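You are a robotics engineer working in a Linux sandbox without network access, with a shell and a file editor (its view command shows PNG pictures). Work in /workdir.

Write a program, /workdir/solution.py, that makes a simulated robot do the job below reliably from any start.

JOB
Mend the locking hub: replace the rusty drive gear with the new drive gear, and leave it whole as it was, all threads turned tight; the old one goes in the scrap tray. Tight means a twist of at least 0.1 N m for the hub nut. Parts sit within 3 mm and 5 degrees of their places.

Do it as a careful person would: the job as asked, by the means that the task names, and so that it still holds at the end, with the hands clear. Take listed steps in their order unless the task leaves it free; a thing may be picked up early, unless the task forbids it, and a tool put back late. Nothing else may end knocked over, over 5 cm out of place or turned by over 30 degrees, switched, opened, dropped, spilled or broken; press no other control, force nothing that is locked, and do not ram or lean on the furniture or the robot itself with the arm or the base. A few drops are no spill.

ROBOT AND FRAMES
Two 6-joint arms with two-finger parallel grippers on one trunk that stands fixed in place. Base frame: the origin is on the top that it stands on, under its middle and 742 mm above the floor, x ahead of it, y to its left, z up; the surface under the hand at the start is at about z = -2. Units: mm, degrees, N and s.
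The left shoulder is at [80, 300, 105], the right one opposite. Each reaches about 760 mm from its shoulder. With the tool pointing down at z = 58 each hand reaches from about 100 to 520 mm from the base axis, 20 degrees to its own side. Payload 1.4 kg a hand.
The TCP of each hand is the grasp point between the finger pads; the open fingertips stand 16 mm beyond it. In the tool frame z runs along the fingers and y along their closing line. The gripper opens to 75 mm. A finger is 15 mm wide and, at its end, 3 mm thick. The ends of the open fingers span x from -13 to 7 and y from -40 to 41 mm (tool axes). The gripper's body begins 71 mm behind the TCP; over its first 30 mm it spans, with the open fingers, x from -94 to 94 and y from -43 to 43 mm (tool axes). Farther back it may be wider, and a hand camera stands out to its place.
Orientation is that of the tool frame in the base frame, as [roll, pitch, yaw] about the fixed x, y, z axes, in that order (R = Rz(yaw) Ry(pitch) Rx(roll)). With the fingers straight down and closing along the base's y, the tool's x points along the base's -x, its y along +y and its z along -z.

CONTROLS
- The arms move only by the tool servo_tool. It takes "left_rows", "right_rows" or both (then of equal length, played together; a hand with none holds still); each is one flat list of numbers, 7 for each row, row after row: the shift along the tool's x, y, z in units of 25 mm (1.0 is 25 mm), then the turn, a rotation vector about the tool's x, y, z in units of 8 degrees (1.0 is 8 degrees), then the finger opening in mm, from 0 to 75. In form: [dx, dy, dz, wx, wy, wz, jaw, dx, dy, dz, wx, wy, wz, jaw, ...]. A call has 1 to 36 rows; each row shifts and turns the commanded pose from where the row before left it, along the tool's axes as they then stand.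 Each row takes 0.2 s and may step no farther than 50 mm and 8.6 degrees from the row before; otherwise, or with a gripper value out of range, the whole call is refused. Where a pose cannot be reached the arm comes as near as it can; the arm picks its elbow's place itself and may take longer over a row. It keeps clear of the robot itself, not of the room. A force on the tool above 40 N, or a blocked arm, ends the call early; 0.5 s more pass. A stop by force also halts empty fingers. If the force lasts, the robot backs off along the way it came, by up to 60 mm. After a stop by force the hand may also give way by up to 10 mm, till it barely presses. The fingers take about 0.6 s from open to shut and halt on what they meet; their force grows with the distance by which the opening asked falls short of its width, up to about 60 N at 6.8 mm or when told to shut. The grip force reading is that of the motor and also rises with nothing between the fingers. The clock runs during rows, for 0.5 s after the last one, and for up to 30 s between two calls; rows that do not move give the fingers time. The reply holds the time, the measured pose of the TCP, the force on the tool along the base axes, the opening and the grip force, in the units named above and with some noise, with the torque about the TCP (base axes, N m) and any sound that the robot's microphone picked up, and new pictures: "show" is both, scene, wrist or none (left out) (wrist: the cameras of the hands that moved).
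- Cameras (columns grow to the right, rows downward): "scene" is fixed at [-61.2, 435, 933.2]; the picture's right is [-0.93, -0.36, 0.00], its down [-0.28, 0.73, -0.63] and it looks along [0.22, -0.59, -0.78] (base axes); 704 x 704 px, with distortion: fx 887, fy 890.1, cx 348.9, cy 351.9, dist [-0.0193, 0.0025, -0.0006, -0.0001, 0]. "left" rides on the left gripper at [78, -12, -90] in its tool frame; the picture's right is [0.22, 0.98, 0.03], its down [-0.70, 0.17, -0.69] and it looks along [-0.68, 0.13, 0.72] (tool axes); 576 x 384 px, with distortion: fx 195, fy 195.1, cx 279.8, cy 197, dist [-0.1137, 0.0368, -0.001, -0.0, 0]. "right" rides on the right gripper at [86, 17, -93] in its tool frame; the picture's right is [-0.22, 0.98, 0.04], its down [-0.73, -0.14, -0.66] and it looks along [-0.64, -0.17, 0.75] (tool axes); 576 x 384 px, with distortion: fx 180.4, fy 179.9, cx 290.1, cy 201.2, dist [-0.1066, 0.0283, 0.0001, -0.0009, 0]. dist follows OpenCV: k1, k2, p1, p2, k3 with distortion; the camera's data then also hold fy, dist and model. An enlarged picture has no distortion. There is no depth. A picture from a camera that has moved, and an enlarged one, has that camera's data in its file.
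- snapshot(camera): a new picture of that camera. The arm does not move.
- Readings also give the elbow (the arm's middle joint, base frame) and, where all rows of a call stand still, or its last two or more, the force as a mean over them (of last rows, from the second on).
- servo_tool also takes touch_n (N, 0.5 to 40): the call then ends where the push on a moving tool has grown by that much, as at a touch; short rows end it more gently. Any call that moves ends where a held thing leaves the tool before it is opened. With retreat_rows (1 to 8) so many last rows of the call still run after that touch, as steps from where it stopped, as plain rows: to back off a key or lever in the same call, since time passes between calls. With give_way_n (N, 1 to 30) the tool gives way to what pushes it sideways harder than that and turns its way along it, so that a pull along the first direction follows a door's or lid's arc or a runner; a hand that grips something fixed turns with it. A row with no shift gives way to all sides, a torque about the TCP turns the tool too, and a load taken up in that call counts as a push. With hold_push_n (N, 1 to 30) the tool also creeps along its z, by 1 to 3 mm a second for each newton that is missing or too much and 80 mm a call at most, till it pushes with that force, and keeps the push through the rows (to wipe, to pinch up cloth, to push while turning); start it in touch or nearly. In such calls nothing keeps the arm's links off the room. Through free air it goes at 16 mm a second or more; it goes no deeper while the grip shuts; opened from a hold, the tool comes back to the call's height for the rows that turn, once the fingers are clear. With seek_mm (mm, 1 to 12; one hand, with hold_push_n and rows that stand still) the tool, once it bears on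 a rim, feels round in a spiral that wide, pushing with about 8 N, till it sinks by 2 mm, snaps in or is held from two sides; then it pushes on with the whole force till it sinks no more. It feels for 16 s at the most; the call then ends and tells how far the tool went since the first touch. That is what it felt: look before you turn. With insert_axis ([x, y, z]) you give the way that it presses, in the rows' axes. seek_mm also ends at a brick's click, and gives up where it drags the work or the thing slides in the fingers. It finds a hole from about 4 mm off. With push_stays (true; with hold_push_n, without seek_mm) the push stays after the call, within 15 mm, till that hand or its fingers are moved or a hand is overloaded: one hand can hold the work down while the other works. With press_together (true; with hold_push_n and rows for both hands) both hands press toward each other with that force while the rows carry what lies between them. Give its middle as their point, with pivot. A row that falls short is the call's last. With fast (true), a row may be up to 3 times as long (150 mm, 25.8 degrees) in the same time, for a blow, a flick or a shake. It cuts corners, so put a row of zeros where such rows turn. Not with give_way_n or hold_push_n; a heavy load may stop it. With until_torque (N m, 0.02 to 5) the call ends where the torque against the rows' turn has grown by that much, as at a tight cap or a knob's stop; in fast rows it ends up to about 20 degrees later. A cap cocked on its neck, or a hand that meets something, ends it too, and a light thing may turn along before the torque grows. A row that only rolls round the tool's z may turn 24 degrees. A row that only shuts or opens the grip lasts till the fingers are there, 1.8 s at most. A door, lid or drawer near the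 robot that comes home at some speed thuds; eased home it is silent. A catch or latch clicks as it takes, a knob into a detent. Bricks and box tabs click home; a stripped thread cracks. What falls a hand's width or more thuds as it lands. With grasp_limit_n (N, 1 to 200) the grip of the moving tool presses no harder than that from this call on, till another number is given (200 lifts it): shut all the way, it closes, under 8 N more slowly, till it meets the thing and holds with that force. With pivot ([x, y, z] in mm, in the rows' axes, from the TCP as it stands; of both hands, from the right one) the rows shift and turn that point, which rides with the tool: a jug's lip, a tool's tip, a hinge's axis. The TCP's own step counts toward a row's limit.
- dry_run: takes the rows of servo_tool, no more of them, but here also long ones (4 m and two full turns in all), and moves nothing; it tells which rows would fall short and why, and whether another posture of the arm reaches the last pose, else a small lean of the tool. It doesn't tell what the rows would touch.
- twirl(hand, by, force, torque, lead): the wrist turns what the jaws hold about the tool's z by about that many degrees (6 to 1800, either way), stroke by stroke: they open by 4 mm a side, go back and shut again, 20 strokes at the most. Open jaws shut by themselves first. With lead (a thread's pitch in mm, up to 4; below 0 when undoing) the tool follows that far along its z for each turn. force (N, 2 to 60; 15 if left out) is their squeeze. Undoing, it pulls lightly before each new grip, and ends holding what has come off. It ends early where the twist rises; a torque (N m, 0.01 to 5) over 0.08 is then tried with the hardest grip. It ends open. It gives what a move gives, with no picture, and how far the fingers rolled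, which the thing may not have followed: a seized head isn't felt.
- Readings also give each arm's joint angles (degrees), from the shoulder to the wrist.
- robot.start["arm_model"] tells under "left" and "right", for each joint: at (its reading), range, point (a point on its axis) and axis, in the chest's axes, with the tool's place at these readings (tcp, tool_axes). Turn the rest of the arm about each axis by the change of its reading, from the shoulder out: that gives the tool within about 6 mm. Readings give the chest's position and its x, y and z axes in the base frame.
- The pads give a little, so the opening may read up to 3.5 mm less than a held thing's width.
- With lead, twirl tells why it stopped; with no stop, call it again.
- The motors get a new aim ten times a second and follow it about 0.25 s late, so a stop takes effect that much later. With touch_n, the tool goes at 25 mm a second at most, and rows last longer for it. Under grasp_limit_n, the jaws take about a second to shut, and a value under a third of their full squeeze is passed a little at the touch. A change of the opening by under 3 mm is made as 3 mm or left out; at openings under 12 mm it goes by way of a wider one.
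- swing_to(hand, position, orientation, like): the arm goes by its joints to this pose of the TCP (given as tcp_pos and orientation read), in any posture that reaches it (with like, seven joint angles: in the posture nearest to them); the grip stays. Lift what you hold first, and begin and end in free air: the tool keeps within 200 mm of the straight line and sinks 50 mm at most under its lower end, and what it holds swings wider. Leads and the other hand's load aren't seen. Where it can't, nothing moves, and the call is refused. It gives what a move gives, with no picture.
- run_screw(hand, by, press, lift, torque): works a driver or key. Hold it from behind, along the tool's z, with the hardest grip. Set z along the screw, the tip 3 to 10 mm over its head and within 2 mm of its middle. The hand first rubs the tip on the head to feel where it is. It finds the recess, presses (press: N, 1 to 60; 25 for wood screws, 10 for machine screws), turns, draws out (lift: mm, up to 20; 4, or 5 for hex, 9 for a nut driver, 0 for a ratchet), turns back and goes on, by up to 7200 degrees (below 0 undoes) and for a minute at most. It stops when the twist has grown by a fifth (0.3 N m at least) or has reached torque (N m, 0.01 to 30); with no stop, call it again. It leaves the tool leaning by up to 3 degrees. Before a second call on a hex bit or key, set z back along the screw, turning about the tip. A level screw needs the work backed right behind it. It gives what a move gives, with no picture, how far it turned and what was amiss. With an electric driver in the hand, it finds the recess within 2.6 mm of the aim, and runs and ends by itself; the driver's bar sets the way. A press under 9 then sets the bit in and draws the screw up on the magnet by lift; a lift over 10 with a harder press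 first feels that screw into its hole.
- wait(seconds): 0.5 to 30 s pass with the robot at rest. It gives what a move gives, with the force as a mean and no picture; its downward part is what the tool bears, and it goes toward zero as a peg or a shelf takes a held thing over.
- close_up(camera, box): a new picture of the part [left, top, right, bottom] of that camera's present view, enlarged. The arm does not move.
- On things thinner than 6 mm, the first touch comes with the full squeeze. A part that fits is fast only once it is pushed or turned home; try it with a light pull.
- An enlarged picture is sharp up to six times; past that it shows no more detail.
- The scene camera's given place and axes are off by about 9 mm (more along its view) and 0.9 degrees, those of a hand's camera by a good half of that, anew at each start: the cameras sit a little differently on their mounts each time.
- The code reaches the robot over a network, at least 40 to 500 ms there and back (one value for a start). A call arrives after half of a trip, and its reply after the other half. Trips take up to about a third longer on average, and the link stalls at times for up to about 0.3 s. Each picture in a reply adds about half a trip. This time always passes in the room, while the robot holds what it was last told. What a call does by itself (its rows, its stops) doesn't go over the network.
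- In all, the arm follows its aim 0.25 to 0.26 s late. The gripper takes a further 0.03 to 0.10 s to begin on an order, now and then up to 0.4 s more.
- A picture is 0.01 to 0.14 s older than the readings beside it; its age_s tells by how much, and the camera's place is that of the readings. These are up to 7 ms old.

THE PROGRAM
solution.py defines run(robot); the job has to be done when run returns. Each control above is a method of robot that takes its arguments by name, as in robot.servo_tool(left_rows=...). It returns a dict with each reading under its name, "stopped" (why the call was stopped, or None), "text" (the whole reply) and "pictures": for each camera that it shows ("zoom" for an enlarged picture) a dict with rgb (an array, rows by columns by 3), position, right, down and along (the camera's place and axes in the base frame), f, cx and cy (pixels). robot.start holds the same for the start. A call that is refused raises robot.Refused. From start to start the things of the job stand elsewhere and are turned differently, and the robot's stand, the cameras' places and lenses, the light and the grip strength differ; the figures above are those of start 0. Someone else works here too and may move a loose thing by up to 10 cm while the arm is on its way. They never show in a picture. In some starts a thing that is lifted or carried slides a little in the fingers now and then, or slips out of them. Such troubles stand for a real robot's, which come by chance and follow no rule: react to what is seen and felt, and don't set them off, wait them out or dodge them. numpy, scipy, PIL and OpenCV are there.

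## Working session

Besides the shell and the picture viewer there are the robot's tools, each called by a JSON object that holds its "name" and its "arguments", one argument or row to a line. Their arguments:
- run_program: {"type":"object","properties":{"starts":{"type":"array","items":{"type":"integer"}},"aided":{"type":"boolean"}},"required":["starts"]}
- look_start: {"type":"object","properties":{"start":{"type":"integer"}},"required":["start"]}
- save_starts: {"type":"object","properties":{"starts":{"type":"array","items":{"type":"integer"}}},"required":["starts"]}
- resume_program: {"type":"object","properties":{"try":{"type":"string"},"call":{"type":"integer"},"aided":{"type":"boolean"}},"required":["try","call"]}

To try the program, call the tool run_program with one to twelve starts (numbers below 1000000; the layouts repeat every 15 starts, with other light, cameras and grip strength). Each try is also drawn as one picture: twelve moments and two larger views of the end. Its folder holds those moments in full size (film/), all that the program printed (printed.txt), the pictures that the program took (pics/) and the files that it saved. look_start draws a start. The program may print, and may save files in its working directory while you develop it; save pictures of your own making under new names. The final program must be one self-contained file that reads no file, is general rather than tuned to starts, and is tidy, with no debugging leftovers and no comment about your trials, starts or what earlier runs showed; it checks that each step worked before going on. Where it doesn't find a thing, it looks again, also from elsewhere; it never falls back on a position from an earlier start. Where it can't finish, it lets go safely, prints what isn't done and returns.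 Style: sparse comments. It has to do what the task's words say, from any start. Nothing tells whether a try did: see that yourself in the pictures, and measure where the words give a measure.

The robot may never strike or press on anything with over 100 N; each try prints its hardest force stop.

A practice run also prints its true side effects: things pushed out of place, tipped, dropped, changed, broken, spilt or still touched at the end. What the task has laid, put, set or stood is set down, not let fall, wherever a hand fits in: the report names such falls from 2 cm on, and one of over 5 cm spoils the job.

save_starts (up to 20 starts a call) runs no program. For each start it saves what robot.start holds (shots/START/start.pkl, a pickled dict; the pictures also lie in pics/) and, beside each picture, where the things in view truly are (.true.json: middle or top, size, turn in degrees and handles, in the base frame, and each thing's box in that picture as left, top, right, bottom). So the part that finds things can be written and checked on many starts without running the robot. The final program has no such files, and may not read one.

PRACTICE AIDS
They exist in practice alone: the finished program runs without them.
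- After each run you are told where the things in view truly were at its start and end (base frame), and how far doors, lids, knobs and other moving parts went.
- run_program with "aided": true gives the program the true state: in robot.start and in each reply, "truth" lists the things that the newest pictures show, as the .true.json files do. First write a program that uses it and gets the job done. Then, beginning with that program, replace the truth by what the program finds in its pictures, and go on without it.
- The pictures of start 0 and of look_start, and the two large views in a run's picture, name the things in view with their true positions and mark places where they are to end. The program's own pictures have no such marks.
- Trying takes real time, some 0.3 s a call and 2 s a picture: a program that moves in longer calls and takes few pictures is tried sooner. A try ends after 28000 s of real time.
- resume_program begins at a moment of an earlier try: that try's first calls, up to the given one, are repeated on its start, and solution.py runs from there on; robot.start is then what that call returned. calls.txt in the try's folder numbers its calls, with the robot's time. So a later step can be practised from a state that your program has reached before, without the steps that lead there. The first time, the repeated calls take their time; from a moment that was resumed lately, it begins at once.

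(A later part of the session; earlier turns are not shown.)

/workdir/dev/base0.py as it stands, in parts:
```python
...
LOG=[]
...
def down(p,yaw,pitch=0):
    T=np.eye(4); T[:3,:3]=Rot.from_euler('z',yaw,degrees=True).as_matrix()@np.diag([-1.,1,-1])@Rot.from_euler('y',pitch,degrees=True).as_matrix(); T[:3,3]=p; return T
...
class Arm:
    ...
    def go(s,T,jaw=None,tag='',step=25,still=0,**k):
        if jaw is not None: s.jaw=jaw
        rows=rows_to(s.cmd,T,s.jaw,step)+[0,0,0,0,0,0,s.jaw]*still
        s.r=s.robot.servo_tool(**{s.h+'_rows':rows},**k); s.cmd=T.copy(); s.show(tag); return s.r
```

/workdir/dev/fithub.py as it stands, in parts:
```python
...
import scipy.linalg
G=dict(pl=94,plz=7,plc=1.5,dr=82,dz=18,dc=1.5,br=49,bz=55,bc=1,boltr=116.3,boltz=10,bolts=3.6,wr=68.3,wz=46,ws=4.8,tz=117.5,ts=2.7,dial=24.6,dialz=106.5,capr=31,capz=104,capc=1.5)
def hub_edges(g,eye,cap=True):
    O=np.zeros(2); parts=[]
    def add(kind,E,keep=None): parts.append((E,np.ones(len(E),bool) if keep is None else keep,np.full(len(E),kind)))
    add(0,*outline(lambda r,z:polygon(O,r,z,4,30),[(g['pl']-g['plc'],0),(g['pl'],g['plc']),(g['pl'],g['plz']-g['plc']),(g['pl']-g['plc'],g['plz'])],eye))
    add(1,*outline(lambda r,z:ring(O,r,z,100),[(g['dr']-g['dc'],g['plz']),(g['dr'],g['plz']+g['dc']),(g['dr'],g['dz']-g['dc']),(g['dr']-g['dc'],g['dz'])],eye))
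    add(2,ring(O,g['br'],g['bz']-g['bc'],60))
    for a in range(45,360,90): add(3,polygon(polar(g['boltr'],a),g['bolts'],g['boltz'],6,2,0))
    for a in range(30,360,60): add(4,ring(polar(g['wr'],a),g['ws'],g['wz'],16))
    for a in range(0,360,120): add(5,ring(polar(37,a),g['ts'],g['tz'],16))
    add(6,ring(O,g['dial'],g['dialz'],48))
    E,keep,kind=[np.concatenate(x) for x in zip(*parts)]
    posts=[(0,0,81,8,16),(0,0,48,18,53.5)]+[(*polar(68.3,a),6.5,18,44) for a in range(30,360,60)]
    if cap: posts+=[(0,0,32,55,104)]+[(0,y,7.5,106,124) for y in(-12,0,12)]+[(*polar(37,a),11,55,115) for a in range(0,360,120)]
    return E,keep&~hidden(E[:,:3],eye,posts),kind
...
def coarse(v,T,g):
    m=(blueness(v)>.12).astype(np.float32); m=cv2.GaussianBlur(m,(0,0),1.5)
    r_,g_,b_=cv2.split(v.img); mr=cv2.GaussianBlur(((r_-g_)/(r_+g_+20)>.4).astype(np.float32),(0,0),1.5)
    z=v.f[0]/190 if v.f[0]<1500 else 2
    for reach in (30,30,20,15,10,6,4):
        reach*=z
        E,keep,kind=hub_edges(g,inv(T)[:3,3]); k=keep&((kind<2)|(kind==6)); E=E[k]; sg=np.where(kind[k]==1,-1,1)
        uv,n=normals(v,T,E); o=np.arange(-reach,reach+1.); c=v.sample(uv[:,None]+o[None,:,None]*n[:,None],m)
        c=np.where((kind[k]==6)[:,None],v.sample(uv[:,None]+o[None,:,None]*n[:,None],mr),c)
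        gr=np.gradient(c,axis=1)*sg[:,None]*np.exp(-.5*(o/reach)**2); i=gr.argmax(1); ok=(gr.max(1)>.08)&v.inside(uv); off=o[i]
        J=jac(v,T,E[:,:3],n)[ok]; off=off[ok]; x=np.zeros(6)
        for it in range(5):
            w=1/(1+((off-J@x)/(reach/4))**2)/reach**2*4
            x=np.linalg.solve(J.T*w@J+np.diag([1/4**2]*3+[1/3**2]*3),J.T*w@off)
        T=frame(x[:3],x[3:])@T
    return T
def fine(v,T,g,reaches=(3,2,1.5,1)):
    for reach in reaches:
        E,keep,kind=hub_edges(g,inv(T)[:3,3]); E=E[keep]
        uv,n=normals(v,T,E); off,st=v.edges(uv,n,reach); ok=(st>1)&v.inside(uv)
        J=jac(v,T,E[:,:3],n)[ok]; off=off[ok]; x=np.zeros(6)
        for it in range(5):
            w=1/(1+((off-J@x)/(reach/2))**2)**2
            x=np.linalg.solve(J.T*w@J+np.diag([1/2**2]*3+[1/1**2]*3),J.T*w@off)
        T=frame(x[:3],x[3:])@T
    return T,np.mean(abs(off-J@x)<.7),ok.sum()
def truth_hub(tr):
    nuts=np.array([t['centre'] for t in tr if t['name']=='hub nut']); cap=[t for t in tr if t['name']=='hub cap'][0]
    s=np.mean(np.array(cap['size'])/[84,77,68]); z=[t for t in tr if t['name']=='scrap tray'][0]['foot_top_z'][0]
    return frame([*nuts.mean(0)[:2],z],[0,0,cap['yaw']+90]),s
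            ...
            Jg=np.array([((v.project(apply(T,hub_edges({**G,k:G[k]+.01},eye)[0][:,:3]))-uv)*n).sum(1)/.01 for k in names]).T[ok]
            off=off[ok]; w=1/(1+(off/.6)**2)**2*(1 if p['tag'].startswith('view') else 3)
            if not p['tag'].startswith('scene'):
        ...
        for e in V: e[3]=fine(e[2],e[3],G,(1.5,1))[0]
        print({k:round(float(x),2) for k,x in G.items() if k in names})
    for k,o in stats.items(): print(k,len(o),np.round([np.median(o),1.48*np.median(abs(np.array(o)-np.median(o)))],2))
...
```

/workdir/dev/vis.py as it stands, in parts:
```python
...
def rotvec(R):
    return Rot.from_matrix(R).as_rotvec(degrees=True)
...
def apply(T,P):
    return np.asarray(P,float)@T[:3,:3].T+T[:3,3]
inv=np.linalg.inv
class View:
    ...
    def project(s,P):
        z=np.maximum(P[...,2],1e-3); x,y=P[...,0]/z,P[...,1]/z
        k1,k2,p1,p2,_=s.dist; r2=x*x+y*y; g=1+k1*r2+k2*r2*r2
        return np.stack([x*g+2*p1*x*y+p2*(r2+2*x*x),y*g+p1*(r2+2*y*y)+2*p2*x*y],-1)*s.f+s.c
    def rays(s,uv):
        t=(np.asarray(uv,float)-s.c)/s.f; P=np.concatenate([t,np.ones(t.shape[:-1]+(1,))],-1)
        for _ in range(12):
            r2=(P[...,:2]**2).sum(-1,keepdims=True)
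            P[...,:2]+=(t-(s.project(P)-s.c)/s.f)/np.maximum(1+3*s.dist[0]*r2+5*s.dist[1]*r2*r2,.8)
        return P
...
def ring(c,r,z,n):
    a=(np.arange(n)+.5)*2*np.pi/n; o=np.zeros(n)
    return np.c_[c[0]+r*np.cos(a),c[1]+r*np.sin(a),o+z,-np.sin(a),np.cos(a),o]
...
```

View /workdir/dev/t.png

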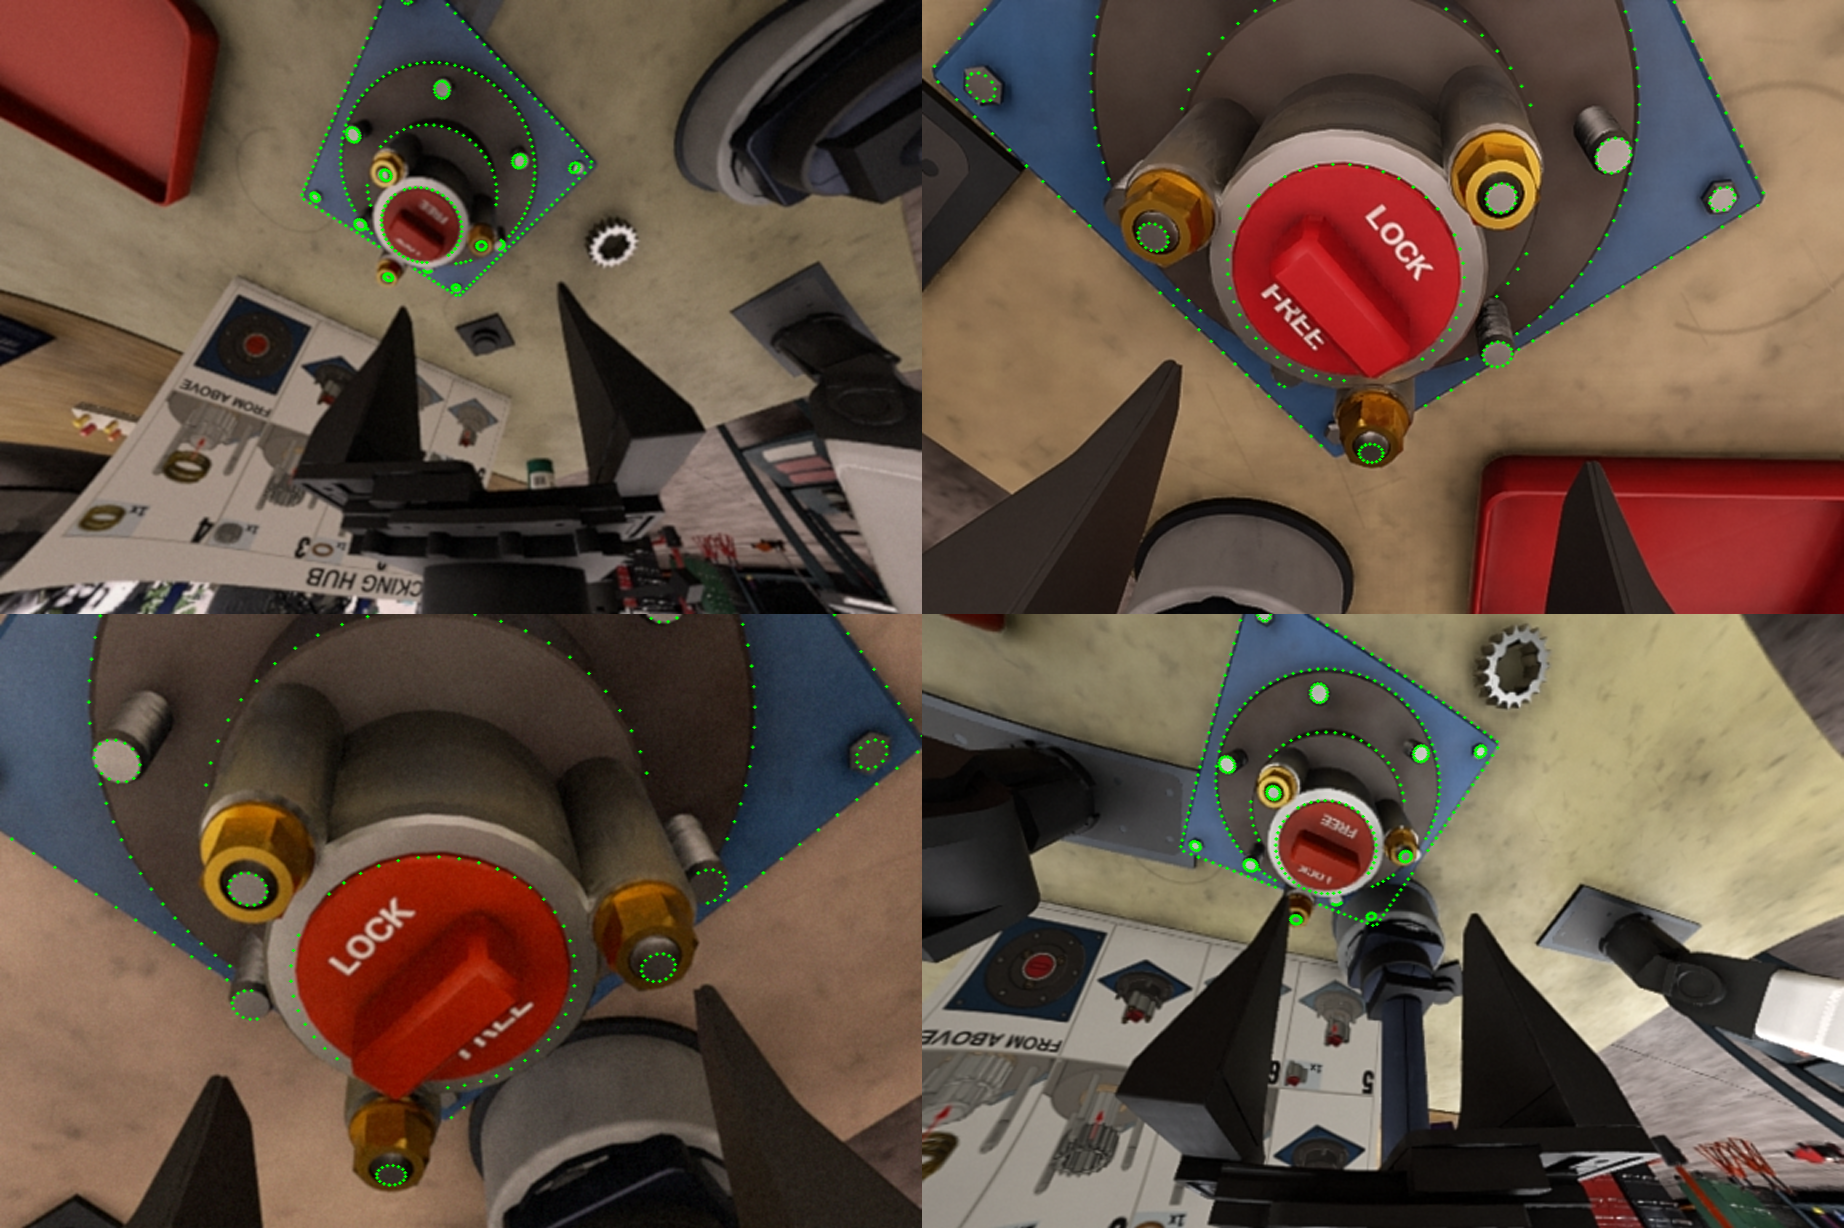

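```bash
cd /workdir/dev && python3 - <<'E'
s=open('fithub.py').read()
s=s.replace("pl=94,plz=7","pl=95,plz=6").replace("br=49,bz=55,bc=1","br=48,bz=55,bc=1.5").replace("boltr=116.3,boltz=10,bolts=3.6,wr=68.3,wz=46,ws=4.8","boltr=116,boltz=11.5,bolts=3.6,wr=68,wz=46.5,ws=4.65").replace("dial=24.6,dialz=106.5","dial=24,dialz=106")
s=s.replace("(0,0,81,8,16)","(0,0,80,8,16)").replace("(0,0,48,18,53.5)","(0,0,47.5,18,53)")
s=s.replace("E,keep,kind=hub_edges(g,inv(T)[:3,3]); E=E[keep]\n","E,keep,kind=hub_edges(g,inv(T)[:3,3]); E=E[keep&((kind<6)|(reach>2))]\n")
s=s.replace("w=1/(1+(off/.6)**2)**2*","w=np.where(kind[ok]==6,.01,1)/(1+(off/.6)**2)*").replace("for it in range(5):\n        A=","for it in range(12):\n        A=")
s=s.replace("        print({k","        if it>9:print({k")
open('fithub.py','w').write(s)
E
time python3 fithub.py
cat > t2.py <<'E'
from vis import *
from fithub import truth_hub
G,V=pickle.load(open('hubfit.pkl','rb'))
def pose_of(r,h):
    T=np.eye(4); T[:3,:3]=Rot.from_euler('xyz',r[h+'_orientation'],degrees=True).as_matrix(); T[:3,3]=r[h+'_tcp_pos']; return T
for S in (0,2,10):
    d=pickle.load(open(f'../runs/004_start{S}/data.pkl','rb')); H,s=truth_hub(d['start']['truth'])
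    for st,p,Tc,T in V:
        if st!=S or p['tag'].startswith('scene'): continue
        C=H@inv(T@np.diag([1/s]*3+[1])); M=pose_of(p['r'],p['h']); X=inv(M)@Tc; W=C@inv(X)
        print(st,p['tag'].ljust(7),np.array(p['r'][p['h']+'_joint angles'])[[0,1,3,4,5,6]],'tcp',W[:3,3]-M[:3,3],'rot',rotvec(W[:3,:3]@M[:3,:3].T))
E
python3 t2.py
```

```text
0 0.9521050844580256
view12 0.44 325; 2 1.030366692131398
3 1.0742933537051185
10 1.0263984381631441
{'pl': 94.96, 'plz': 6.03, 'dr': 81.87, 'dz': 18.15, 'br': 47.83, 'bz': 54.37, 'boltr': 115.56, 'boltz': 12.28, 'bolts': 3.9, 'wr': 67.82, 'wz': 46.77, 'ws': 4.64, 'ts': 2.65, 'dial': 24.08, 'dialz': 104.21}
{'pl': 94.95, 'plz': 6.04, 'dr': 81.87, 'dz': 18.16, 'br': 47.83, 'bz': 54.37, 'boltr': 115.56, 'boltz': 12.28, 'bolts': 3.9, 'wr': 67.82, 'wz': 46.78, 'ws': 4.64, 'ts': 2.65, 'dial': 24.08, 'dialz': 104.2}
('view', 0) 6841 [-0.    0.17]
('view', 1) 5087 [-0.07  0.24]
('view', 2) 2104 [0.39 0.68]
('view', 3) 2882 [0.12 0.35]
('view', 4) 4845 [0.08 0.25]
('view', 5) 3610 [0.2  0.63]
('zoom', 0) 560 [0.02 0.2 ]
('zoom', 1) 404 [0.04 0.18]
('zoom', 2) 257 [-0.19  0.31]
('zoom', 3) 261 [-0.12  0.31]
('zoom', 4) 465 [-0.1   0.18]
('zoom', 5) 567 [-0.1   0.27]
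0 view0   [ 48.6 -10.9 106.3  84.4  89.7  -0.7] tcp [-2.21 -1.01  6.5 ] rot [ 1.05 -1.4  -3.04]
0 zoom0   [ 48.6 -10.9 106.3  84.4  89.7  -0.7] tcp [-3.11 -0.28  4.19] rot [ 0.28 -1.89 -2.98]
0 view1   [ 57.1 -12.6 107.6  84.6  89.8 -36.6] tcp [-1.49 -0.21  2.44] rot [ 0.79 -1.72 -3.24]
0 view2   [ 62.9 -18.8 112.1  86.4  90.  -75.7] tcp [-0.89 -0.27  3.6 ] rot [ 0.62 -1.23 -3.25]
0 zoom2   [ 62.9 -18.8 112.1  86.4  90.  -75.7] tcp [-1.34  0.06  3.7 ] rot [ 0.43 -1.7  -3.3 ]
0 view3   [ 57.6 -13.4 108.7  85.2  89.9 -37.2] tcp [-2.21  0.3   2.42] rot [ 0.74 -1.67 -2.91]
0 view4   [ 49.3 -11.1 106.8  84.7  90.   -0.2] tcp [-1.95 -0.86  6.71] rot [ 1.21 -1.18 -2.76]
0 view5   [ 40.8 -12.5 107.5  84.7  90.   36.2] tcp [-1.06  1.61  6.15] rot [ 0.38 -1.16 -2.9 ]
0 view6   [ 35.2 -18.6 111.7  86.6  90.   75.7] tcp [-1.07  1.77  2.1 ] rot [-0.67 -2.39 -2.9 ]
0 zoom6   [ 35.2 -18.6 111.7  86.6  90.   75.7] tcp [-0.99  1.24  2.37] rot [-0.38 -2.05 -2.96]
0 view7   [ 48.9 -10.9 106.5  84.7  89.9   0.3] tcp [-2.08 -0.42  6.54] rot [ 0.79 -1.42 -3.16]
0 view8   [ 42.3  -5.  101.4  83.9  90.   -6.6] tcp [-2.87  0.21  2.18] rot [ 0.27 -2.07 -2.95]
0 view9   [ 49.  -10.4 105.9  84.2  89.9  -0.2] tcp [-1.49 -0.97  6.7 ] rot [ 1.19 -1.2  -3.1 ]
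0 view10  [ 55.1  -4.4 100.9  83.7  89.9   5.9] tcp [-2.84  1.54  5.61] rot [ 0.45 -1.55 -3.11]
0 view11  [ 49.4 -10.4 106.   84.2  89.9   0.5] tcp [-2.82  1.3   6.22] rot [ 0.59 -1.45 -2.85]
0 view12  [ 41.6 -16.6 110.7  85.6  90.   -7.3] tcp [ 0.29 -4.43  6.52] rot [ 2.16 -0.51 -2.87]
0 view13  [ 49.1 -11.1 106.9  84.6  89.9  -0.1] tcp [-1.96 -0.68  6.6 ] rot [ 0.93 -1.39 -3.08]
0 view14  [ 49.  -11.1 108.4  82.4  89.9   0. ] tcp [-2.68  0.18  6.2 ] rot [ 0.62 -1.5  -2.98]
0 view15  [ 49.1 -10.9 106.6  84.1  89.9   0. ] tcp [-2.18 -0.47  6.68] rot [ 1.05 -1.44 -3.07]
0 view16  [ 48.8 -23.7 114.1  74.9  89.6  -0.2] tcp [-4.15 -4.22  7.61] rot [ 2.01 -0.94 -3.15]
0 view17  [ 48.8 -21.7 104.1  82.7  89.5  -0.4] tcp [7.13 0.07 3.59] rot [ 0.36 -0.36 -2.93]
0 view18  [ 49.1 -11.  105.7  84.1  90.   -0.2] tcp [-3.05  1.26  6.41] rot [ 0.61 -1.45 -2.87]
2 view0   [52.5 -0.1 96.9 83.3 89.6  0.1] tcp [-2.32 -4.25 -6.05] rot [-0.19 -3.27 -3.14]
2 zoom0   [52.5 -0.1 96.9 83.3 89.6  0.1] tcp [-2.36 -4.61 -6.  ] rot [-0.05 -2.99 -3.19]
2 view1   [45.7 -1.5 98.3 83.3 89.8 37.6] tcp [-5.58 -4.15 -6.26] rot [ 0.09 -3.05 -3.47]
2 view2   [ 41.6  -8.2 104.2  83.5  90.   78.7] tcp [-7.43 -6.46 -5.45] rot [ 0.16 -2.89 -3.48]
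2 zoom2   [ 41.6  -8.2 104.2  83.5  90.   78.7] tcp [-7.29 -6.29 -5.14] rot [-0.16 -2.77 -3.49]
2 view3   [45.3 -2.5 99.3 83.5 89.9 38.3] tcp [-4.68 -3.48 -6.17] rot [ 0.15 -3.03 -3.09]
2 view4   [52.2  0.1 96.7 83.4 89.8  0.4] tcp [-2.04 -4.15 -6.2 ] rot [-0.11 -3.28 -3.06]
2 view5   [ 59.   -1.7  98.3  83.4  89.7 -38.1] tcp [-0.2  -7.18 -5.31] rot [-0.58 -3.15 -3.13]
2 view6   [ 63.4  -7.8 104.   83.6  89.9 -78.4] tcp [ -0.51 -11.31  -3.55] rot [-0.93 -3.07 -3.12]
2 zoom6   [ 63.4  -7.8 104.   83.6  89.9 -78.4] tcp [ -1.06 -11.21  -3.61] rot [-0.72 -3.27 -3.17]
2 view7   [52.8  0.3 96.5 83.6 90.  -0.3] tcp [-2.97 -4.83 -5.95] rot [-0.15 -3.31 -3.46]
2 view8   [46.6  5.7 91.  83.6 90.2 -5.9] tcp [-2.29 -3.84 -5.29] rot [ 0.01 -3.19 -3.4 ]
2 view9   [52.3  1.1 95.7 83.6 90.  -0.5] tcp [-2.31 -4.51 -5.88] rot [-0.08 -3.31 -3.15]
2 view10  [ 47.   -5.5 101.9  83.7  90.2  -5.6] tcp [-2.7  -4.5  -5.12] rot [-0.17 -3.35 -3.36]
2 view11  [52.2  0.1 96.8 83.7 90.  -0.4] tcp [-1.87 -3.56 -5.86] rot [-0.26 -3.27 -3.12]
2 view12  [56.7  7.1 89.3 83.9 90.   4. ] tcp [-2.2  -4.42 -6.73] rot [-0.18 -3.2  -3.15]
2 view13  [52.6  0.8 95.9 83.5 90.   0.2] tcp [-3.2  -4.85 -6.01] rot [-0.18 -3.25 -3.37]
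2 view14  [52.6  0.6 98.6 81.5 90.   0.2] tcp [-2.69 -4.73 -5.99] rot [-0.15 -3.21 -3.39]
2 view15  [52.6  0.6 97.  83.3 90.   0.2] tcp [-2.69 -4.8  -6.12] rot [-0.18 -3.31 -3.34]
2 view16  [ 52.3 -12.8 107.1  71.2  89.6   0. ] tcp [-2.45 -4.12 -4.29] rot [ 0.36 -3.7  -2.73]
2 view17  [ 52.4 -11.3  96.9  79.6  89.7  -0.1] tcp [-3.39 -4.5  -4.26] rot [ 0.28 -3.81 -2.77]
2 view18  [52.8 -0.2 96.8 83.2 90.4  0.2] tcp [-2.8  -4.7  -5.92] rot [-0.18 -3.32 -3.36]
10 view0   [76.2 -2.3 98.9 83.4 89.6  0.3] tcp [  0.52 -19.99 -11.81] rot [-1.82 -4.93 -2.32]
10 zoom0   [76.2 -2.3 98.9 83.4 89.6  0.3] tcp [  0.28 -19.65 -12.25] rot [-1.73 -4.84 -2.33]
10 view1   [ 69.7  -3.4 100.1  83.5  89.9  37.3] tcp [  1.51 -16.49 -12.76] rot [-1.33 -5.2  -2.73]
10 view2   [ 65.3 -10.  105.6  84.   90.   78.4] tcp [  1.55 -12.53 -12.27] rot [-1.04 -5.32 -2.68]
10 zoom2   [ 65.3 -10.  105.6  84.   90.   78.4] tcp [  1.4  -12.77 -12.45] rot [-1.12 -5.28 -2.69]
10 view3   [ 69.4  -4.1 100.9  83.6  90.   38.2] tcp [  3.   -15.55 -13.2 ] rot [-1.23 -5.32 -2.38]
10 view4   [76.3 -1.8 98.7 83.5 90.   0.5] tcp [  0.49 -20.12 -11.73] rot [-1.83 -5.03 -2.34]
10 view5   [ 83.5  -3.5 100.1  83.5  90.  -37.8] tcp [ -4.36 -22.94 -10.24] rot [-2.22 -4.71 -2.4 ]
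10 view6   [ 87.9  -9.9 105.5  84.   89.9 -78.4] tcp [ -8.29 -22.51  -7.66] rot [-2.6  -4.4  -2.28]
10 zoom6   [ 87.9  -9.9 105.5  84.   89.9 -78.4] tcp [ -8.21 -22.21  -7.59] rot [-2.5  -4.5  -2.31]
10 view7   [76.9 -2.  98.7 83.3 89.9 -0.2] tcp [ -0.36 -20.07 -11.29] rot [-1.92 -4.93 -2.62]
10 view8   [68.7  0.5 96.2 83.3 90.  -7.9] tcp [  0.33 -19.57 -10.57] rot [-1.28 -5.14 -2.6 ]
10 view9   [76.3 -1.2 97.9 83.4 89.9 -0.5] tcp [  0.57 -20.35 -11.76] rot [-1.82 -4.95 -2.38]
10 view10  [ 74.6  -9.6 105.4  84.1  89.9  -2. ] tcp [  0.04 -19.97 -11.46] rot [-1.95 -4.95 -2.65]
10 view11  [76.5 -2.2 98.9 83.5 89.9 -0.1] tcp [  0.64 -20.22 -11.52] rot [-1.85 -4.99 -2.39]
10 view12  [78.2  6.4 90.1 83.4 89.9  1.6] tcp [ -0.22 -20.62 -11.84] rot [-1.83 -4.95 -2.38]
10 view13  [76.9 -1.1 97.9 83.5 89.9  0.2] tcp [ -1.17 -20.4  -11.84] rot [-1.85 -4.96 -2.68]
10 view14  [ 76.9  -1.4 100.3  81.4  89.9   0.2] tcp [ -0.99 -20.29 -12.14] rot [-1.78 -4.91 -2.66]
10 view15  [76.8 -1.4 98.7 83.1 89.9  0.2] tcp [ -0.69 -20.52 -11.84] rot [-1.92 -4.94 -2.66]
10 view16  [ 76.5 -14.7 108.5  71.7  89.2  -0.2] tcp [  0.23 -21.72  -7.36] rot [-1.73 -5.09 -1.41]
10 view17  [ 76.4 -13.3  98.7  79.7  89.3  -0.2] tcp [ -0.54 -21.89  -7.14] rot [-1.86 -5.16 -1.38]
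10 view18  [76.9 -2.1 98.8 82.9 90.5  0.2] tcp [ -0.82 -20.53 -11.43] rot [-1.96 -5.05 -2.59]
real	1m31.915s
user	1m29.656s
sys	0m0.350s
```

```bash
cd /workdir/dev && cat > t3.py <<'E'
from vis import *
def pose_of(r,h):
    T=np.eye(4); T[:3,:3]=Rot.from_euler('xyz',r[h+'_orientation'],degrees=True).as_matrix(); T[:3,3]=r[h+'_tcp_pos']; return T
d=pickle.load(open(f'../runs/004_start2/data.pkl','rb'))
P={p['tag']:p for p in d['pics']}
def back(tag,uv,y):
    p=P[tag]; v=View(p['pic']); X=inv(pose_of(p['r'],p['h']))@v.T
    r=v.rays(np.array(uv,float))@X[:3,:3].T; return X[:3,3]+r*((y-X[1,3])/r[:,1])[:,None]
print(back('jawzoom75',[(464,180),(446,216),(434,280),(421,383),(520,383)],37.5))
print(back('jawzoom75',[(117,96),(115,128),(40,383),(0,300)],-37.5))
for i in range(20):
    s=pickle.load(open(f'../shots/{i}/start.pkl','rb'))
    for h in('left','right'):
        v=View(s['pictures'][h]); X=inv(pose_of(s,h))@v.T; print(X[:3,3].round(),X[:3,2],X[:3,0],v.f[0],end=' | ')
    print()
import json
j=json.load(open('../runs/003_start0/pics/009_zoom.json')); a=cv2.imread('../runs/003_start0/pics/009_zoom.png')
g=lambda im:cv2.resize((255*np.clip(im/110.,0,1)**.7).astype(np.uint8),None,fx=1.6,fy=1.6,interpolation=cv2.INTER_CUBIC)
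cv2.imwrite('t.png',np.hstack([g(a),g(P['view0']['pic']['rgb'][...,::-1])]))
E
python3 t3.py
```

```text
[[  1.19  37.5   15.08]
 [ -9.7   37.5   14.46]
 [-19.99  37.5    4.01]
 [-32.35  37.5  -14.28]
 [  6.22  37.5  -36.39]]
[[  4.1  -37.5   12.25]
 [ -4.3  -37.5   12.38]
 [-34.88 -37.5  -27.87]
 [  6.   -37.5  -39.2 ]]
[ 77. -11. -90.] [-0.68  0.13  0.72] [0.22 0.98 0.03] 195.0 | [ 86.  16. -93.] [-0.64 -0.17  0.75] [-0.22  0.98  0.04] 180.4 | 
[ 77. -15. -93.] [-0.67  0.08  0.74] [0.17 0.98 0.06] 189.5 | [ 81.  11. -90.] [-0.62 -0.1   0.78] [-0.24  0.97 -0.07] 173.5 | 
[ 84. -10. -91.] [-0.6   0.12  0.79] [0.25 0.97 0.05] 164.2 | [ 76.  14. -89.] [-0.62 -0.13  0.78] [-0.27  0.96 -0.06] 182.6 | 
[ 74. -20. -90.] [-0.64  0.19  0.74] [ 0.18  0.98 -0.09] 148.1 | [ 83.  20. -94.] [-0.59 -0.11  0.8 ] [-0.21  0.98 -0.02] 198.3 | 
[ 84. -13. -94.] [-0.7   0.15  0.7 ] [0.22 0.97 0.01] 254.5 | [ 86.  14. -94.] [-0.71 -0.09  0.7 ] [-0.23  0.97 -0.11] 185.9 | 
[ 77. -19. -91.] [-0.59  0.17  0.79] [0.29 0.96 0.01] 204.2 | [ 84.  11. -91.] [-0.67 -0.08  0.74] [-0.1   0.99  0.02] 197.9 | 
[ 81. -18. -94.] [-0.66  0.14  0.74] [ 0.14  0.99 -0.05] 191.3 | [ 83.  18. -92.] [-0.68 -0.18  0.71] [-0.16  0.98  0.1 ] 182.6 | 
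[ 74. -16. -90.] [-0.66  0.07  0.75] [0.21 0.97 0.09] 174.9 | [ 79.  17. -92.] [-0.64 -0.14  0.75] [-0.2   0.98  0.01] 168.8 | 
[ 73. -17. -89.] [-0.63  0.16  0.76] [ 0.22  0.97 -0.02] 187.2 | [ 79.  23. -89.] [-0.61 -0.08  0.79] [-0.24  0.97 -0.09] 189.7 | 
[ 79. -21. -94.] [-0.58  0.1   0.81] [ 0.13  0.99 -0.03] 180.3 | [ 77.  22. -90.] [-0.62 -0.18  0.77] [-0.19  0.98  0.07] 167.7 | 
[ 84. -17. -91.] [-0.63  0.06  0.78] [0.1  0.99 0.01] 194.0 | [ 80.  13. -90.] [-0.59 -0.1   0.8 ] [-0.14  0.99  0.02] 162.2 | 
[ 86. -13. -95.] [-0.65  0.19  0.74] [0.31 0.95 0.02] 190.1 | [ 82.  14. -93.] [-0.59 -0.1   0.8 ] [-0.14  0.99  0.02] 198.0 | 
[ 80. -12. -91.] [-0.67  0.1   0.74] [0.24 0.97 0.09] 165.0 | [ 76.  20. -92.] [-0.68 -0.17  0.71] [-0.16  0.98  0.08] 186.8 | 
[ 78. -18. -93.] [-0.63  0.15  0.76] [ 0.19  0.98 -0.04] 166.2 | [ 87.  18. -94.] [-0.59 -0.08  0.8 ] [-0.18  0.98 -0.03] 184.6 | 
[ 75. -15. -89.] [-0.7   0.12  0.7 ] [ 0.13  0.99 -0.04] 148.6 | [ 81.  10. -93.] [-0.59 -0.15  0.8 ] [-0.2   0.98  0.04] 270.0 | 
[ 76. -18. -95.] [-0.7   0.19  0.69] [ 0.19  0.98 -0.07] 158.1 | [ 80.  19. -89.] [-0.61 -0.09  0.78] [-0.12  0.99  0.03] 193.9 | 
[ 79. -13. -93.] [-0.66  0.1   0.75] [0.21 0.98 0.05] 184.2 | [ 77.  18. -91.] [-0.64 -0.17  0.75] [-0.24  0.97  0.01] 243.6 | 
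[ 79. -11. -89.] [-0.63  0.08  0.77] [ 0.12  0.99 -0.01] 190.0 | [ 86.  14. -94.] [-0.64 -0.12  0.75] [-0.19  0.98  0.  ] 198.7 | 
[ 83. -10. -93.] [-0.62  0.11  0.78] [0.24 0.97 0.05] 202.1 | [ 83.  13. -92.] [-0.67 -0.1   0.73] [-0.11  0.99  0.04] 317.6 | 
[ 78. -19. -89.] [-0.59  0.06  0.8 ] [ 0.1   0.99 -0.  ] 143.6 | [ 81.  17. -92.] [-0.69 -0.14  0.71] [-0.19  0.98  0.01] 189.8 | 
```

View /workdir/dev/t.png

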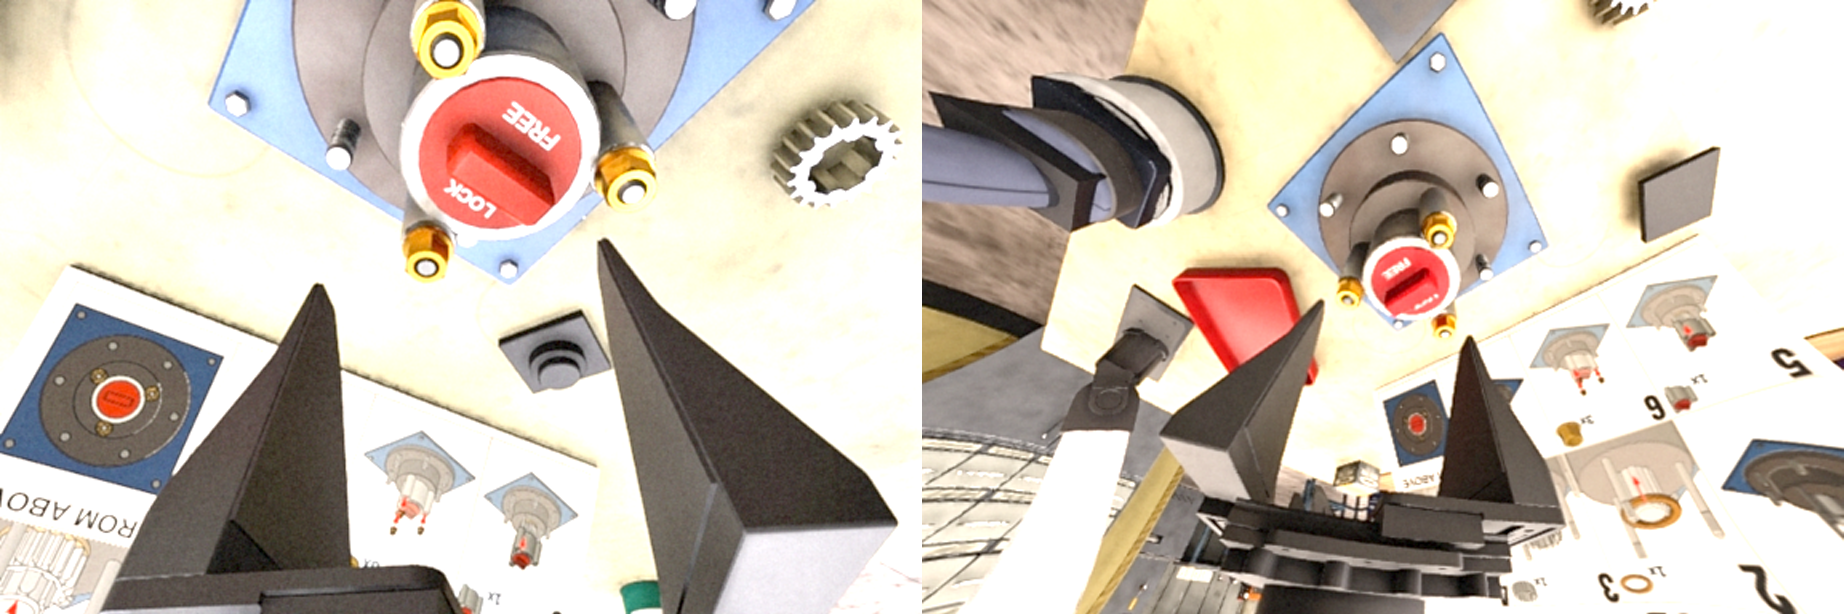

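```bash
cd /workdir && cat dev/base0.py dev/vis.py > solution.py; cat >> solution.py <<'E'
PICS=[]
def run(robot):
    import sys; sys.stdout=open('log.txt','w')
    tr=robot.start['truth']
    hub=np.mean([t['centre'] for t in tr if t['name']=='hub nut'],0)
    for h in (('left','right') if hub[1]<0 else ('right','left')):
        base=np.array([60,-300 if h=='right' else 300])
        a=Arm(robot,h); v0=View(robot.start['pictures'][h]); X=inv(a.cmd)@v0.T
        def zoom(tag,P):
            uv=v0.project(P); lo=np.maximum(uv.min(0)-10,0); hi=np.minimum(uv.max(0)+10,[576,384])
            p=robot.close_up(camera=h,box=[int(x) for x in (*lo,*hi)])['pictures']['zoom']
            PICS.append(dict(tag=tag,pic=p,r={k:v for k,v in a.r.items() if k!='pictures'},h=h,box=(lo,hi)))
        a.go(down([260,base[1]*1.2,130],0),tag='back',still=1)
        for jaw in (75,40,12):
            a.go(a.cmd,jaw=jaw,still=4)
            zoom(f'fing{jaw}',apply(inv(X),[[7,s*jaw/2,16] for s in(-1,1)]+[[7,s*(jaw/2+18),-55] for s in(-1,1)]))
            if jaw<50: zoom(f'tip{jaw}',apply(inv(X),[[7,s*jaw/2,16] for s in(-1,1)]+[[-15,s*(jaw/2),10] for s in(-1,1)]))
        a.go(down([260,base[1]*1.2,160],0),jaw=75,still=3)
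    az=np.degrees(np.arctan2(*(hub[:2]-base)[::-1]))
    for i,(z,yaw,pitch) in enumerate([(200,0,-15),(165,0,0),(165,50,0),(165,100,0),(165,50,0),(165,0,0),(165,-50,0),(165,-100,0),(165,-50,0),(165,0,0)]):
        a.go(down([hub[0],hub[1],z],az+yaw,pitch),tag=f'p{i}',still=1)
        C=inv(pose_of(a.r,h)@X)
        zoom(f'hub{i}',apply(C,np.r_[ring(hub,130,0,12),ring(hub,45,120,12)][:,:3]))
        zoom(f'top{i}',apply(C,ring(hub,48,112,12)[:,:3]))
    pickle.dump(dict(pics=PICS,log=LOG,start=robot.start),open('data.pkl','wb'))
E
```

```text
(no output)
```

{"name": "run_program", "arguments": {
  "starts": [0,1,4,8,14,18],
  "aided": true
}}

```text
start 0: the program ran to its end; ended at 50 s after 50 calls; force stops 0; side effects: none; picture: runs/005_start0/film.png
truly, at the start (base frame, mm): new drive gear middle [131.0, -8.0, 8.0], turned -134.0 degrees; hub cap middle [184.0, -167.0, 83.0], turned -95.0 degrees; hub nut middle [211.0, -169.0, 106.0], turned -41.0 degrees; hub nut middle [161.0, -134.0, 105.0], turned -137.0 degrees; hub nut middle [156.0, -195.0, 105.0], turned -49.0 degrees; scrap top [239.0, -418.0, 2.0], turned -100.0 degrees; brake cleaner can middle [576.0, 336.0, 91.0], turned -70.0 degrees; leaflet middle [492.0, -107.0, 128.0], turned -90.0 degrees; scrap tray middle [239.0, -418.0, 13.0], turned -100.0 degrees; washer rest middle [306.0, -22.0, 10.0], turned -119.0 degrees; oxygen sensor box middle [787.0, 283.0, 27.0], turned 107.0 degrees
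truly, at the end (base frame, mm): new drive gear middle [131.0, -8.0, 8.0], turned -134.0 degrees; hub cap middle [184.0, -167.0, 83.0], turned -95.0 degrees; hub nut middle [211.0, -169.0, 106.0], turned -41.0 degrees; hub nut middle [161.0, -134.0, 105.0], turned -137.0 degrees; hub nut middle [156.0, -195.0, 105.0], turned -49.0 degrees; scrap top [239.0, -418.0, 2.0], turned -100.0 degrees; washer rest middle [306.0, -22.0, 10.0], turned -119.0 degrees; scrap tray middle [239.0, -418.0, 13.0], turned -100.0 degrees; brake cleaner can middle [576.0, 336.0, 91.0], turned -70.0 degrees; leaflet middle [492.0, -107.0, 128.0], turned -90.0 degrees

start 1: the program ran to its end; ended at 47 s after 50 calls; force stops 0; side effects: none; picture: runs/005_start1/film.png
truly, at the start (base frame, mm): new drive gear middle [203.0, -135.0, 6.0], turned 111.0 degrees; hub cap middle [134.0, 50.0, 86.0], turned 82.0 degrees; hub nut middle [105.0, 54.0, 109.0], turned 142.0 degrees; hub nut middle [156.0, 14.0, 107.0], turned 82.0 degrees; hub nut middle [165.0, 78.0, 108.0], turned -47.0 degrees; scrap top [250.0, 434.0, -1.0], turned 105.0 degrees; scrap tray middle [250.0, 434.0, 9.0], turned 105.0 degrees; washer rest middle [9.0, -175.0, 8.0], turned 32.0 degrees
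truly, at the end (base frame, mm): new drive gear middle [203.0, -135.0, 6.0], turned 111.0 degrees; hub cap middle [134.0, 50.0, 86.0], turned 82.0 degrees; hub nut middle [105.0, 54.0, 109.0], turned 142.0 degrees; hub nut middle [156.0, 14.0, 107.0], turned 82.0 degrees; hub nut middle [165.0, 78.0, 108.0], turned -47.0 degrees; scrap top [250.0, 434.0, -1.0], turned 105.0 degrees; washer rest middle [9.0, -175.0, 8.0], turned 32.0 degrees; leaflet middle [-168.0, 43.0, 123.0], turned 88.0 degrees; scrap tray middle [250.0, 434.0, 9.0], turned 105.0 degrees

start 4: the program ran to its end; ended at 51 s after 50 calls; force stops 0; side effects: none; picture: runs/005_start4/film.png
truly, at the start (base frame, mm): new drive gear middle [145.0, 40.0, 7.0], turned -103.0 degrees; hub cap middle [153.0, -127.0, 92.0], turned -95.0 degrees; hub nut middle [184.0, -130.0, 118.0], turned -153.0 degrees; hub nut middle [128.0, -90.0, 116.0], turned 78.0 degrees; hub nut middle [121.0, -159.0, 115.0], turned -95.0 degrees; leaflet middle [435.0, -210.0, 136.0], turned -93.0 degrees; brake cleaner can middle [557.0, 425.0, 96.0], turned -106.0 degrees; brake cleaner can cap middle [557.0, 425.0, 189.0], turned -106.0 degrees; scrap tray middle [117.0, -516.0, 10.0], turned -86.0 degrees; washer rest middle [273.0, 19.0, 10.0], turned -118.0 degrees; wheel studs box middle [429.0, -666.0, 21.0], turned -86.0 degrees; oxygen sensor box middle [791.0, 308.0, 25.0], turned 13.0 degrees
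truly, at the end (base frame, mm): new drive gear middle [145.0, 40.0, 7.0], turned -103.0 degrees; hub cap middle [153.0, -127.0, 92.0], turned -95.0 degrees; hub nut middle [184.0, -130.0, 118.0], turned -153.0 degrees; hub nut middle [128.0, -90.0, 116.0], turned 78.0 degrees; hub nut middle [121.0, -159.0, 115.0], turned -95.0 degrees; washer rest middle [273.0, 19.0, 10.0], turned -118.0 degrees; leaflet middle [435.0, -210.0, 136.0], turned -93.0 degrees; brake cleaner can cap middle [557.0, 425.0, 189.0], turned -106.0 degrees; brake cleaner can middle [557.0, 425.0, 96.0], turned -106.0 degrees; scrap tray middle [117.0, -516.0, 10.0], turned -86.0 degrees

start 8: the program ran to its end; ended at 48 s after 50 calls; force stops 0; side effects: none; picture: runs/005_start8/film.png
truly, at the start (base frame, mm): new drive gear middle [-17.0, 118.0, 1.0], turned -81.0 degrees; hub cap middle [192.0, -42.0, 74.0], turned -78.0 degrees; hub nut middle [218.0, -36.0, 96.0], turned -144.0 degrees; hub nut middle [161.0, -18.0, 96.0], turned -6.0 degrees; hub nut middle [173.0, -76.0, 97.0], turned -97.0 degrees; scrap top [194.0, -428.0, -5.0], turned -91.0 degrees; washer rest middle [275.0, 204.0, 3.0], turned 148.0 degrees; brake cleaner can middle [476.0, 548.0, 93.0], turned -84.0 degrees; scrap tray middle [194.0, -428.0, 5.0], turned -91.0 degrees; brake cleaner can cap middle [476.0, 548.0, 189.0], turned -84.0 degrees; leaflet middle [490.0, 26.0, 124.0], turned -92.0 degrees; wheel studs box middle [676.0, -455.0, 18.0], turned -55.0 degrees; oxygen sensor box middle [678.0, 566.0, 19.0], turned 87.0 degrees
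truly, at the end (base frame, mm): new drive gear middle [-17.0, 118.0, 1.0], turned -81.0 degrees; hub cap middle [192.0, -42.0, 74.0], turned -78.0 degrees; hub nut middle [218.0, -36.0, 96.0], turned -144.0 degrees; hub nut middle [161.0, -18.0, 96.0], turned -6.0 degrees; hub nut middle [173.0, -76.0, 97.0], turned -97.0 degrees; scrap top [194.0, -428.0, -5.0], turned -91.0 degrees; washer rest middle [275.0, 204.0, 3.0], turned 148.0 degrees; brake cleaner can cap middle [476.0, 548.0, 189.0], turned -84.0 degrees; brake cleaner can middle [476.0, 548.0, 93.0], turned -84.0 degrees; leaflet middle [490.0, 26.0, 124.0], turned -92.0 degrees; scrap tray middle [194.0, -428.0, 5.0], turned -91.0 degrees

start 14: the program ran to its end; ended at 59 s after 50 calls; force stops 0; side effects: none; picture: runs/005_start14/film.png
truly, at the start (base frame, mm): new drive gear middle [157.0, 144.0, 4.0], turned -131.0 degrees; hub cap middle [163.0, -86.0, 82.0], turned -104.0 degrees; hub nut middle [190.0, -93.0, 104.0], turned -159.0 degrees; hub nut middle [145.0, -49.0, 105.0], turned 10.0 degrees; hub nut middle [129.0, -110.0, 105.0], turned 101.0 degrees; scrap top [129.0, -507.0, -2.0], turned -83.0 degrees; scrap tray middle [129.0, -507.0, 8.0], turned -83.0 degrees; washer rest middle [351.0, 109.0, 6.0], turned 106.0 degrees; wheel studs box middle [370.0, -658.0, 17.0], turned -68.0 degrees; brake cleaner can middle [669.0, 315.0, 87.0], turned -140.0 degrees; leaflet middle [417.0, -189.0, 131.0], turned -108.0 degrees; headlamp bulb box middle [630.0, -635.0, 46.0], turned 53.0 degrees
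truly, at the end (base frame, mm): new drive gear middle [157.0, 144.0, 4.0], turned -131.0 degrees; hub cap middle [163.0, -86.0, 82.0], turned -104.0 degrees; hub nut middle [190.0, -93.0, 104.0], turned -159.0 degrees; hub nut middle [145.0, -49.0, 105.0], turned 10.0 degrees; hub nut middle [129.0, -110.0, 105.0], turned 101.0 degrees; leaflet middle [417.0, -189.0, 131.0], turned -108.0 degrees; washer rest middle [351.0, 109.0, 6.0], turned 106.0 degrees; brake cleaner can middle [669.0, 315.0, 87.0], turned -140.0 degrees

start 18: the program ran to its end; ended at 59 s after 50 calls; force stops 0; side effects: none; picture: runs/005_start18/film.png
truly, at the start (base frame, mm): new drive gear middle [-31.0, 105.0, 8.0], turned -101.0 degrees; hub cap middle [173.0, -36.0, 92.0], turned -80.0 degrees; hub nut middle [204.0, -31.0, 117.0], turned 115.0 degrees; hub nut middle [139.0, -7.0, 117.0], turned 3.0 degrees; hub nut middle [151.0, -75.0, 116.0], turned 11.0 degrees; scrap top [267.0, -374.0, 0.0], turned -35.0 degrees; scrap tray middle [267.0, -374.0, 10.0], turned -35.0 degrees; washer rest middle [237.0, 207.0, 10.0], turned -111.0 degrees; brake cleaner can middle [455.0, 524.0, 95.0], turned -26.0 degrees; brake cleaner can cap middle [455.0, 524.0, 188.0], turned -26.0 degrees; leaflet middle [471.0, 7.0, 127.0], turned -76.0 degrees; wheel studs box middle [656.0, -433.0, 21.0], turned -66.0 degrees; oxygen sensor box middle [680.0, 528.0, 25.0], turned 87.0 degrees
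truly, at the end (base frame, mm): new drive gear middle [-31.0, 105.0, 8.0], turned -101.0 degrees; hub cap middle [173.0, -36.0, 92.0], turned -80.0 degrees; hub nut middle [204.0, -31.0, 117.0], turned 115.0 degrees; hub nut middle [139.0, -7.0, 117.0], turned 3.0 degrees; hub nut middle [151.0, -75.0, 116.0], turned 11.0 degrees; scrap top [267.0, -374.0, 0.0], turned -35.0 degrees; washer rest middle [237.0, 207.0, 10.0], turned -111.0 degrees; brake cleaner can cap middle [455.0, 524.0, 188.0], turned -26.0 degrees; brake cleaner can middle [455.0, 524.0, 95.0], turned -26.0 degrees; leaflet middle [471.0, 7.0, 127.0], turned -76.0 degrees; scrap tray middle [267.0, -374.0, 10.0], turned -35.0 degrees
```

```bash
cd /workdir/dev && cat > t4.py <<'E'
from vis import *
rows=[]
for st in (0,1,4,8,14,18):
    d=pickle.load(open(f'../runs/005_start{st}/data.pkl','rb')); P=d['pics']
    rows.append(np.hstack([P[i]['pic']['rgb'][...,::-1] for i in(5,6,9,10,12)])); print([round(P[i]['pic']['f']) for i in(5,6,9,10,12,13)])
cv2.imwrite('t.png',cv2.resize(np.vstack(rows),None,fx=.6,fy=.6,interpolation=cv2.INTER_AREA))
E
python3 t4.py
```

```text
[388, 547, 1433, 339, 291, 594]
[369, 525, 1391, 384, 314, 583]
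[406, 509, 1395, 392, 330, 587]
[351, 456, 1385, 338, 282, 585]
[364, 528, 1605, 476, 422, 640]
[388, 560, 1736, 469, 476, 641]
```

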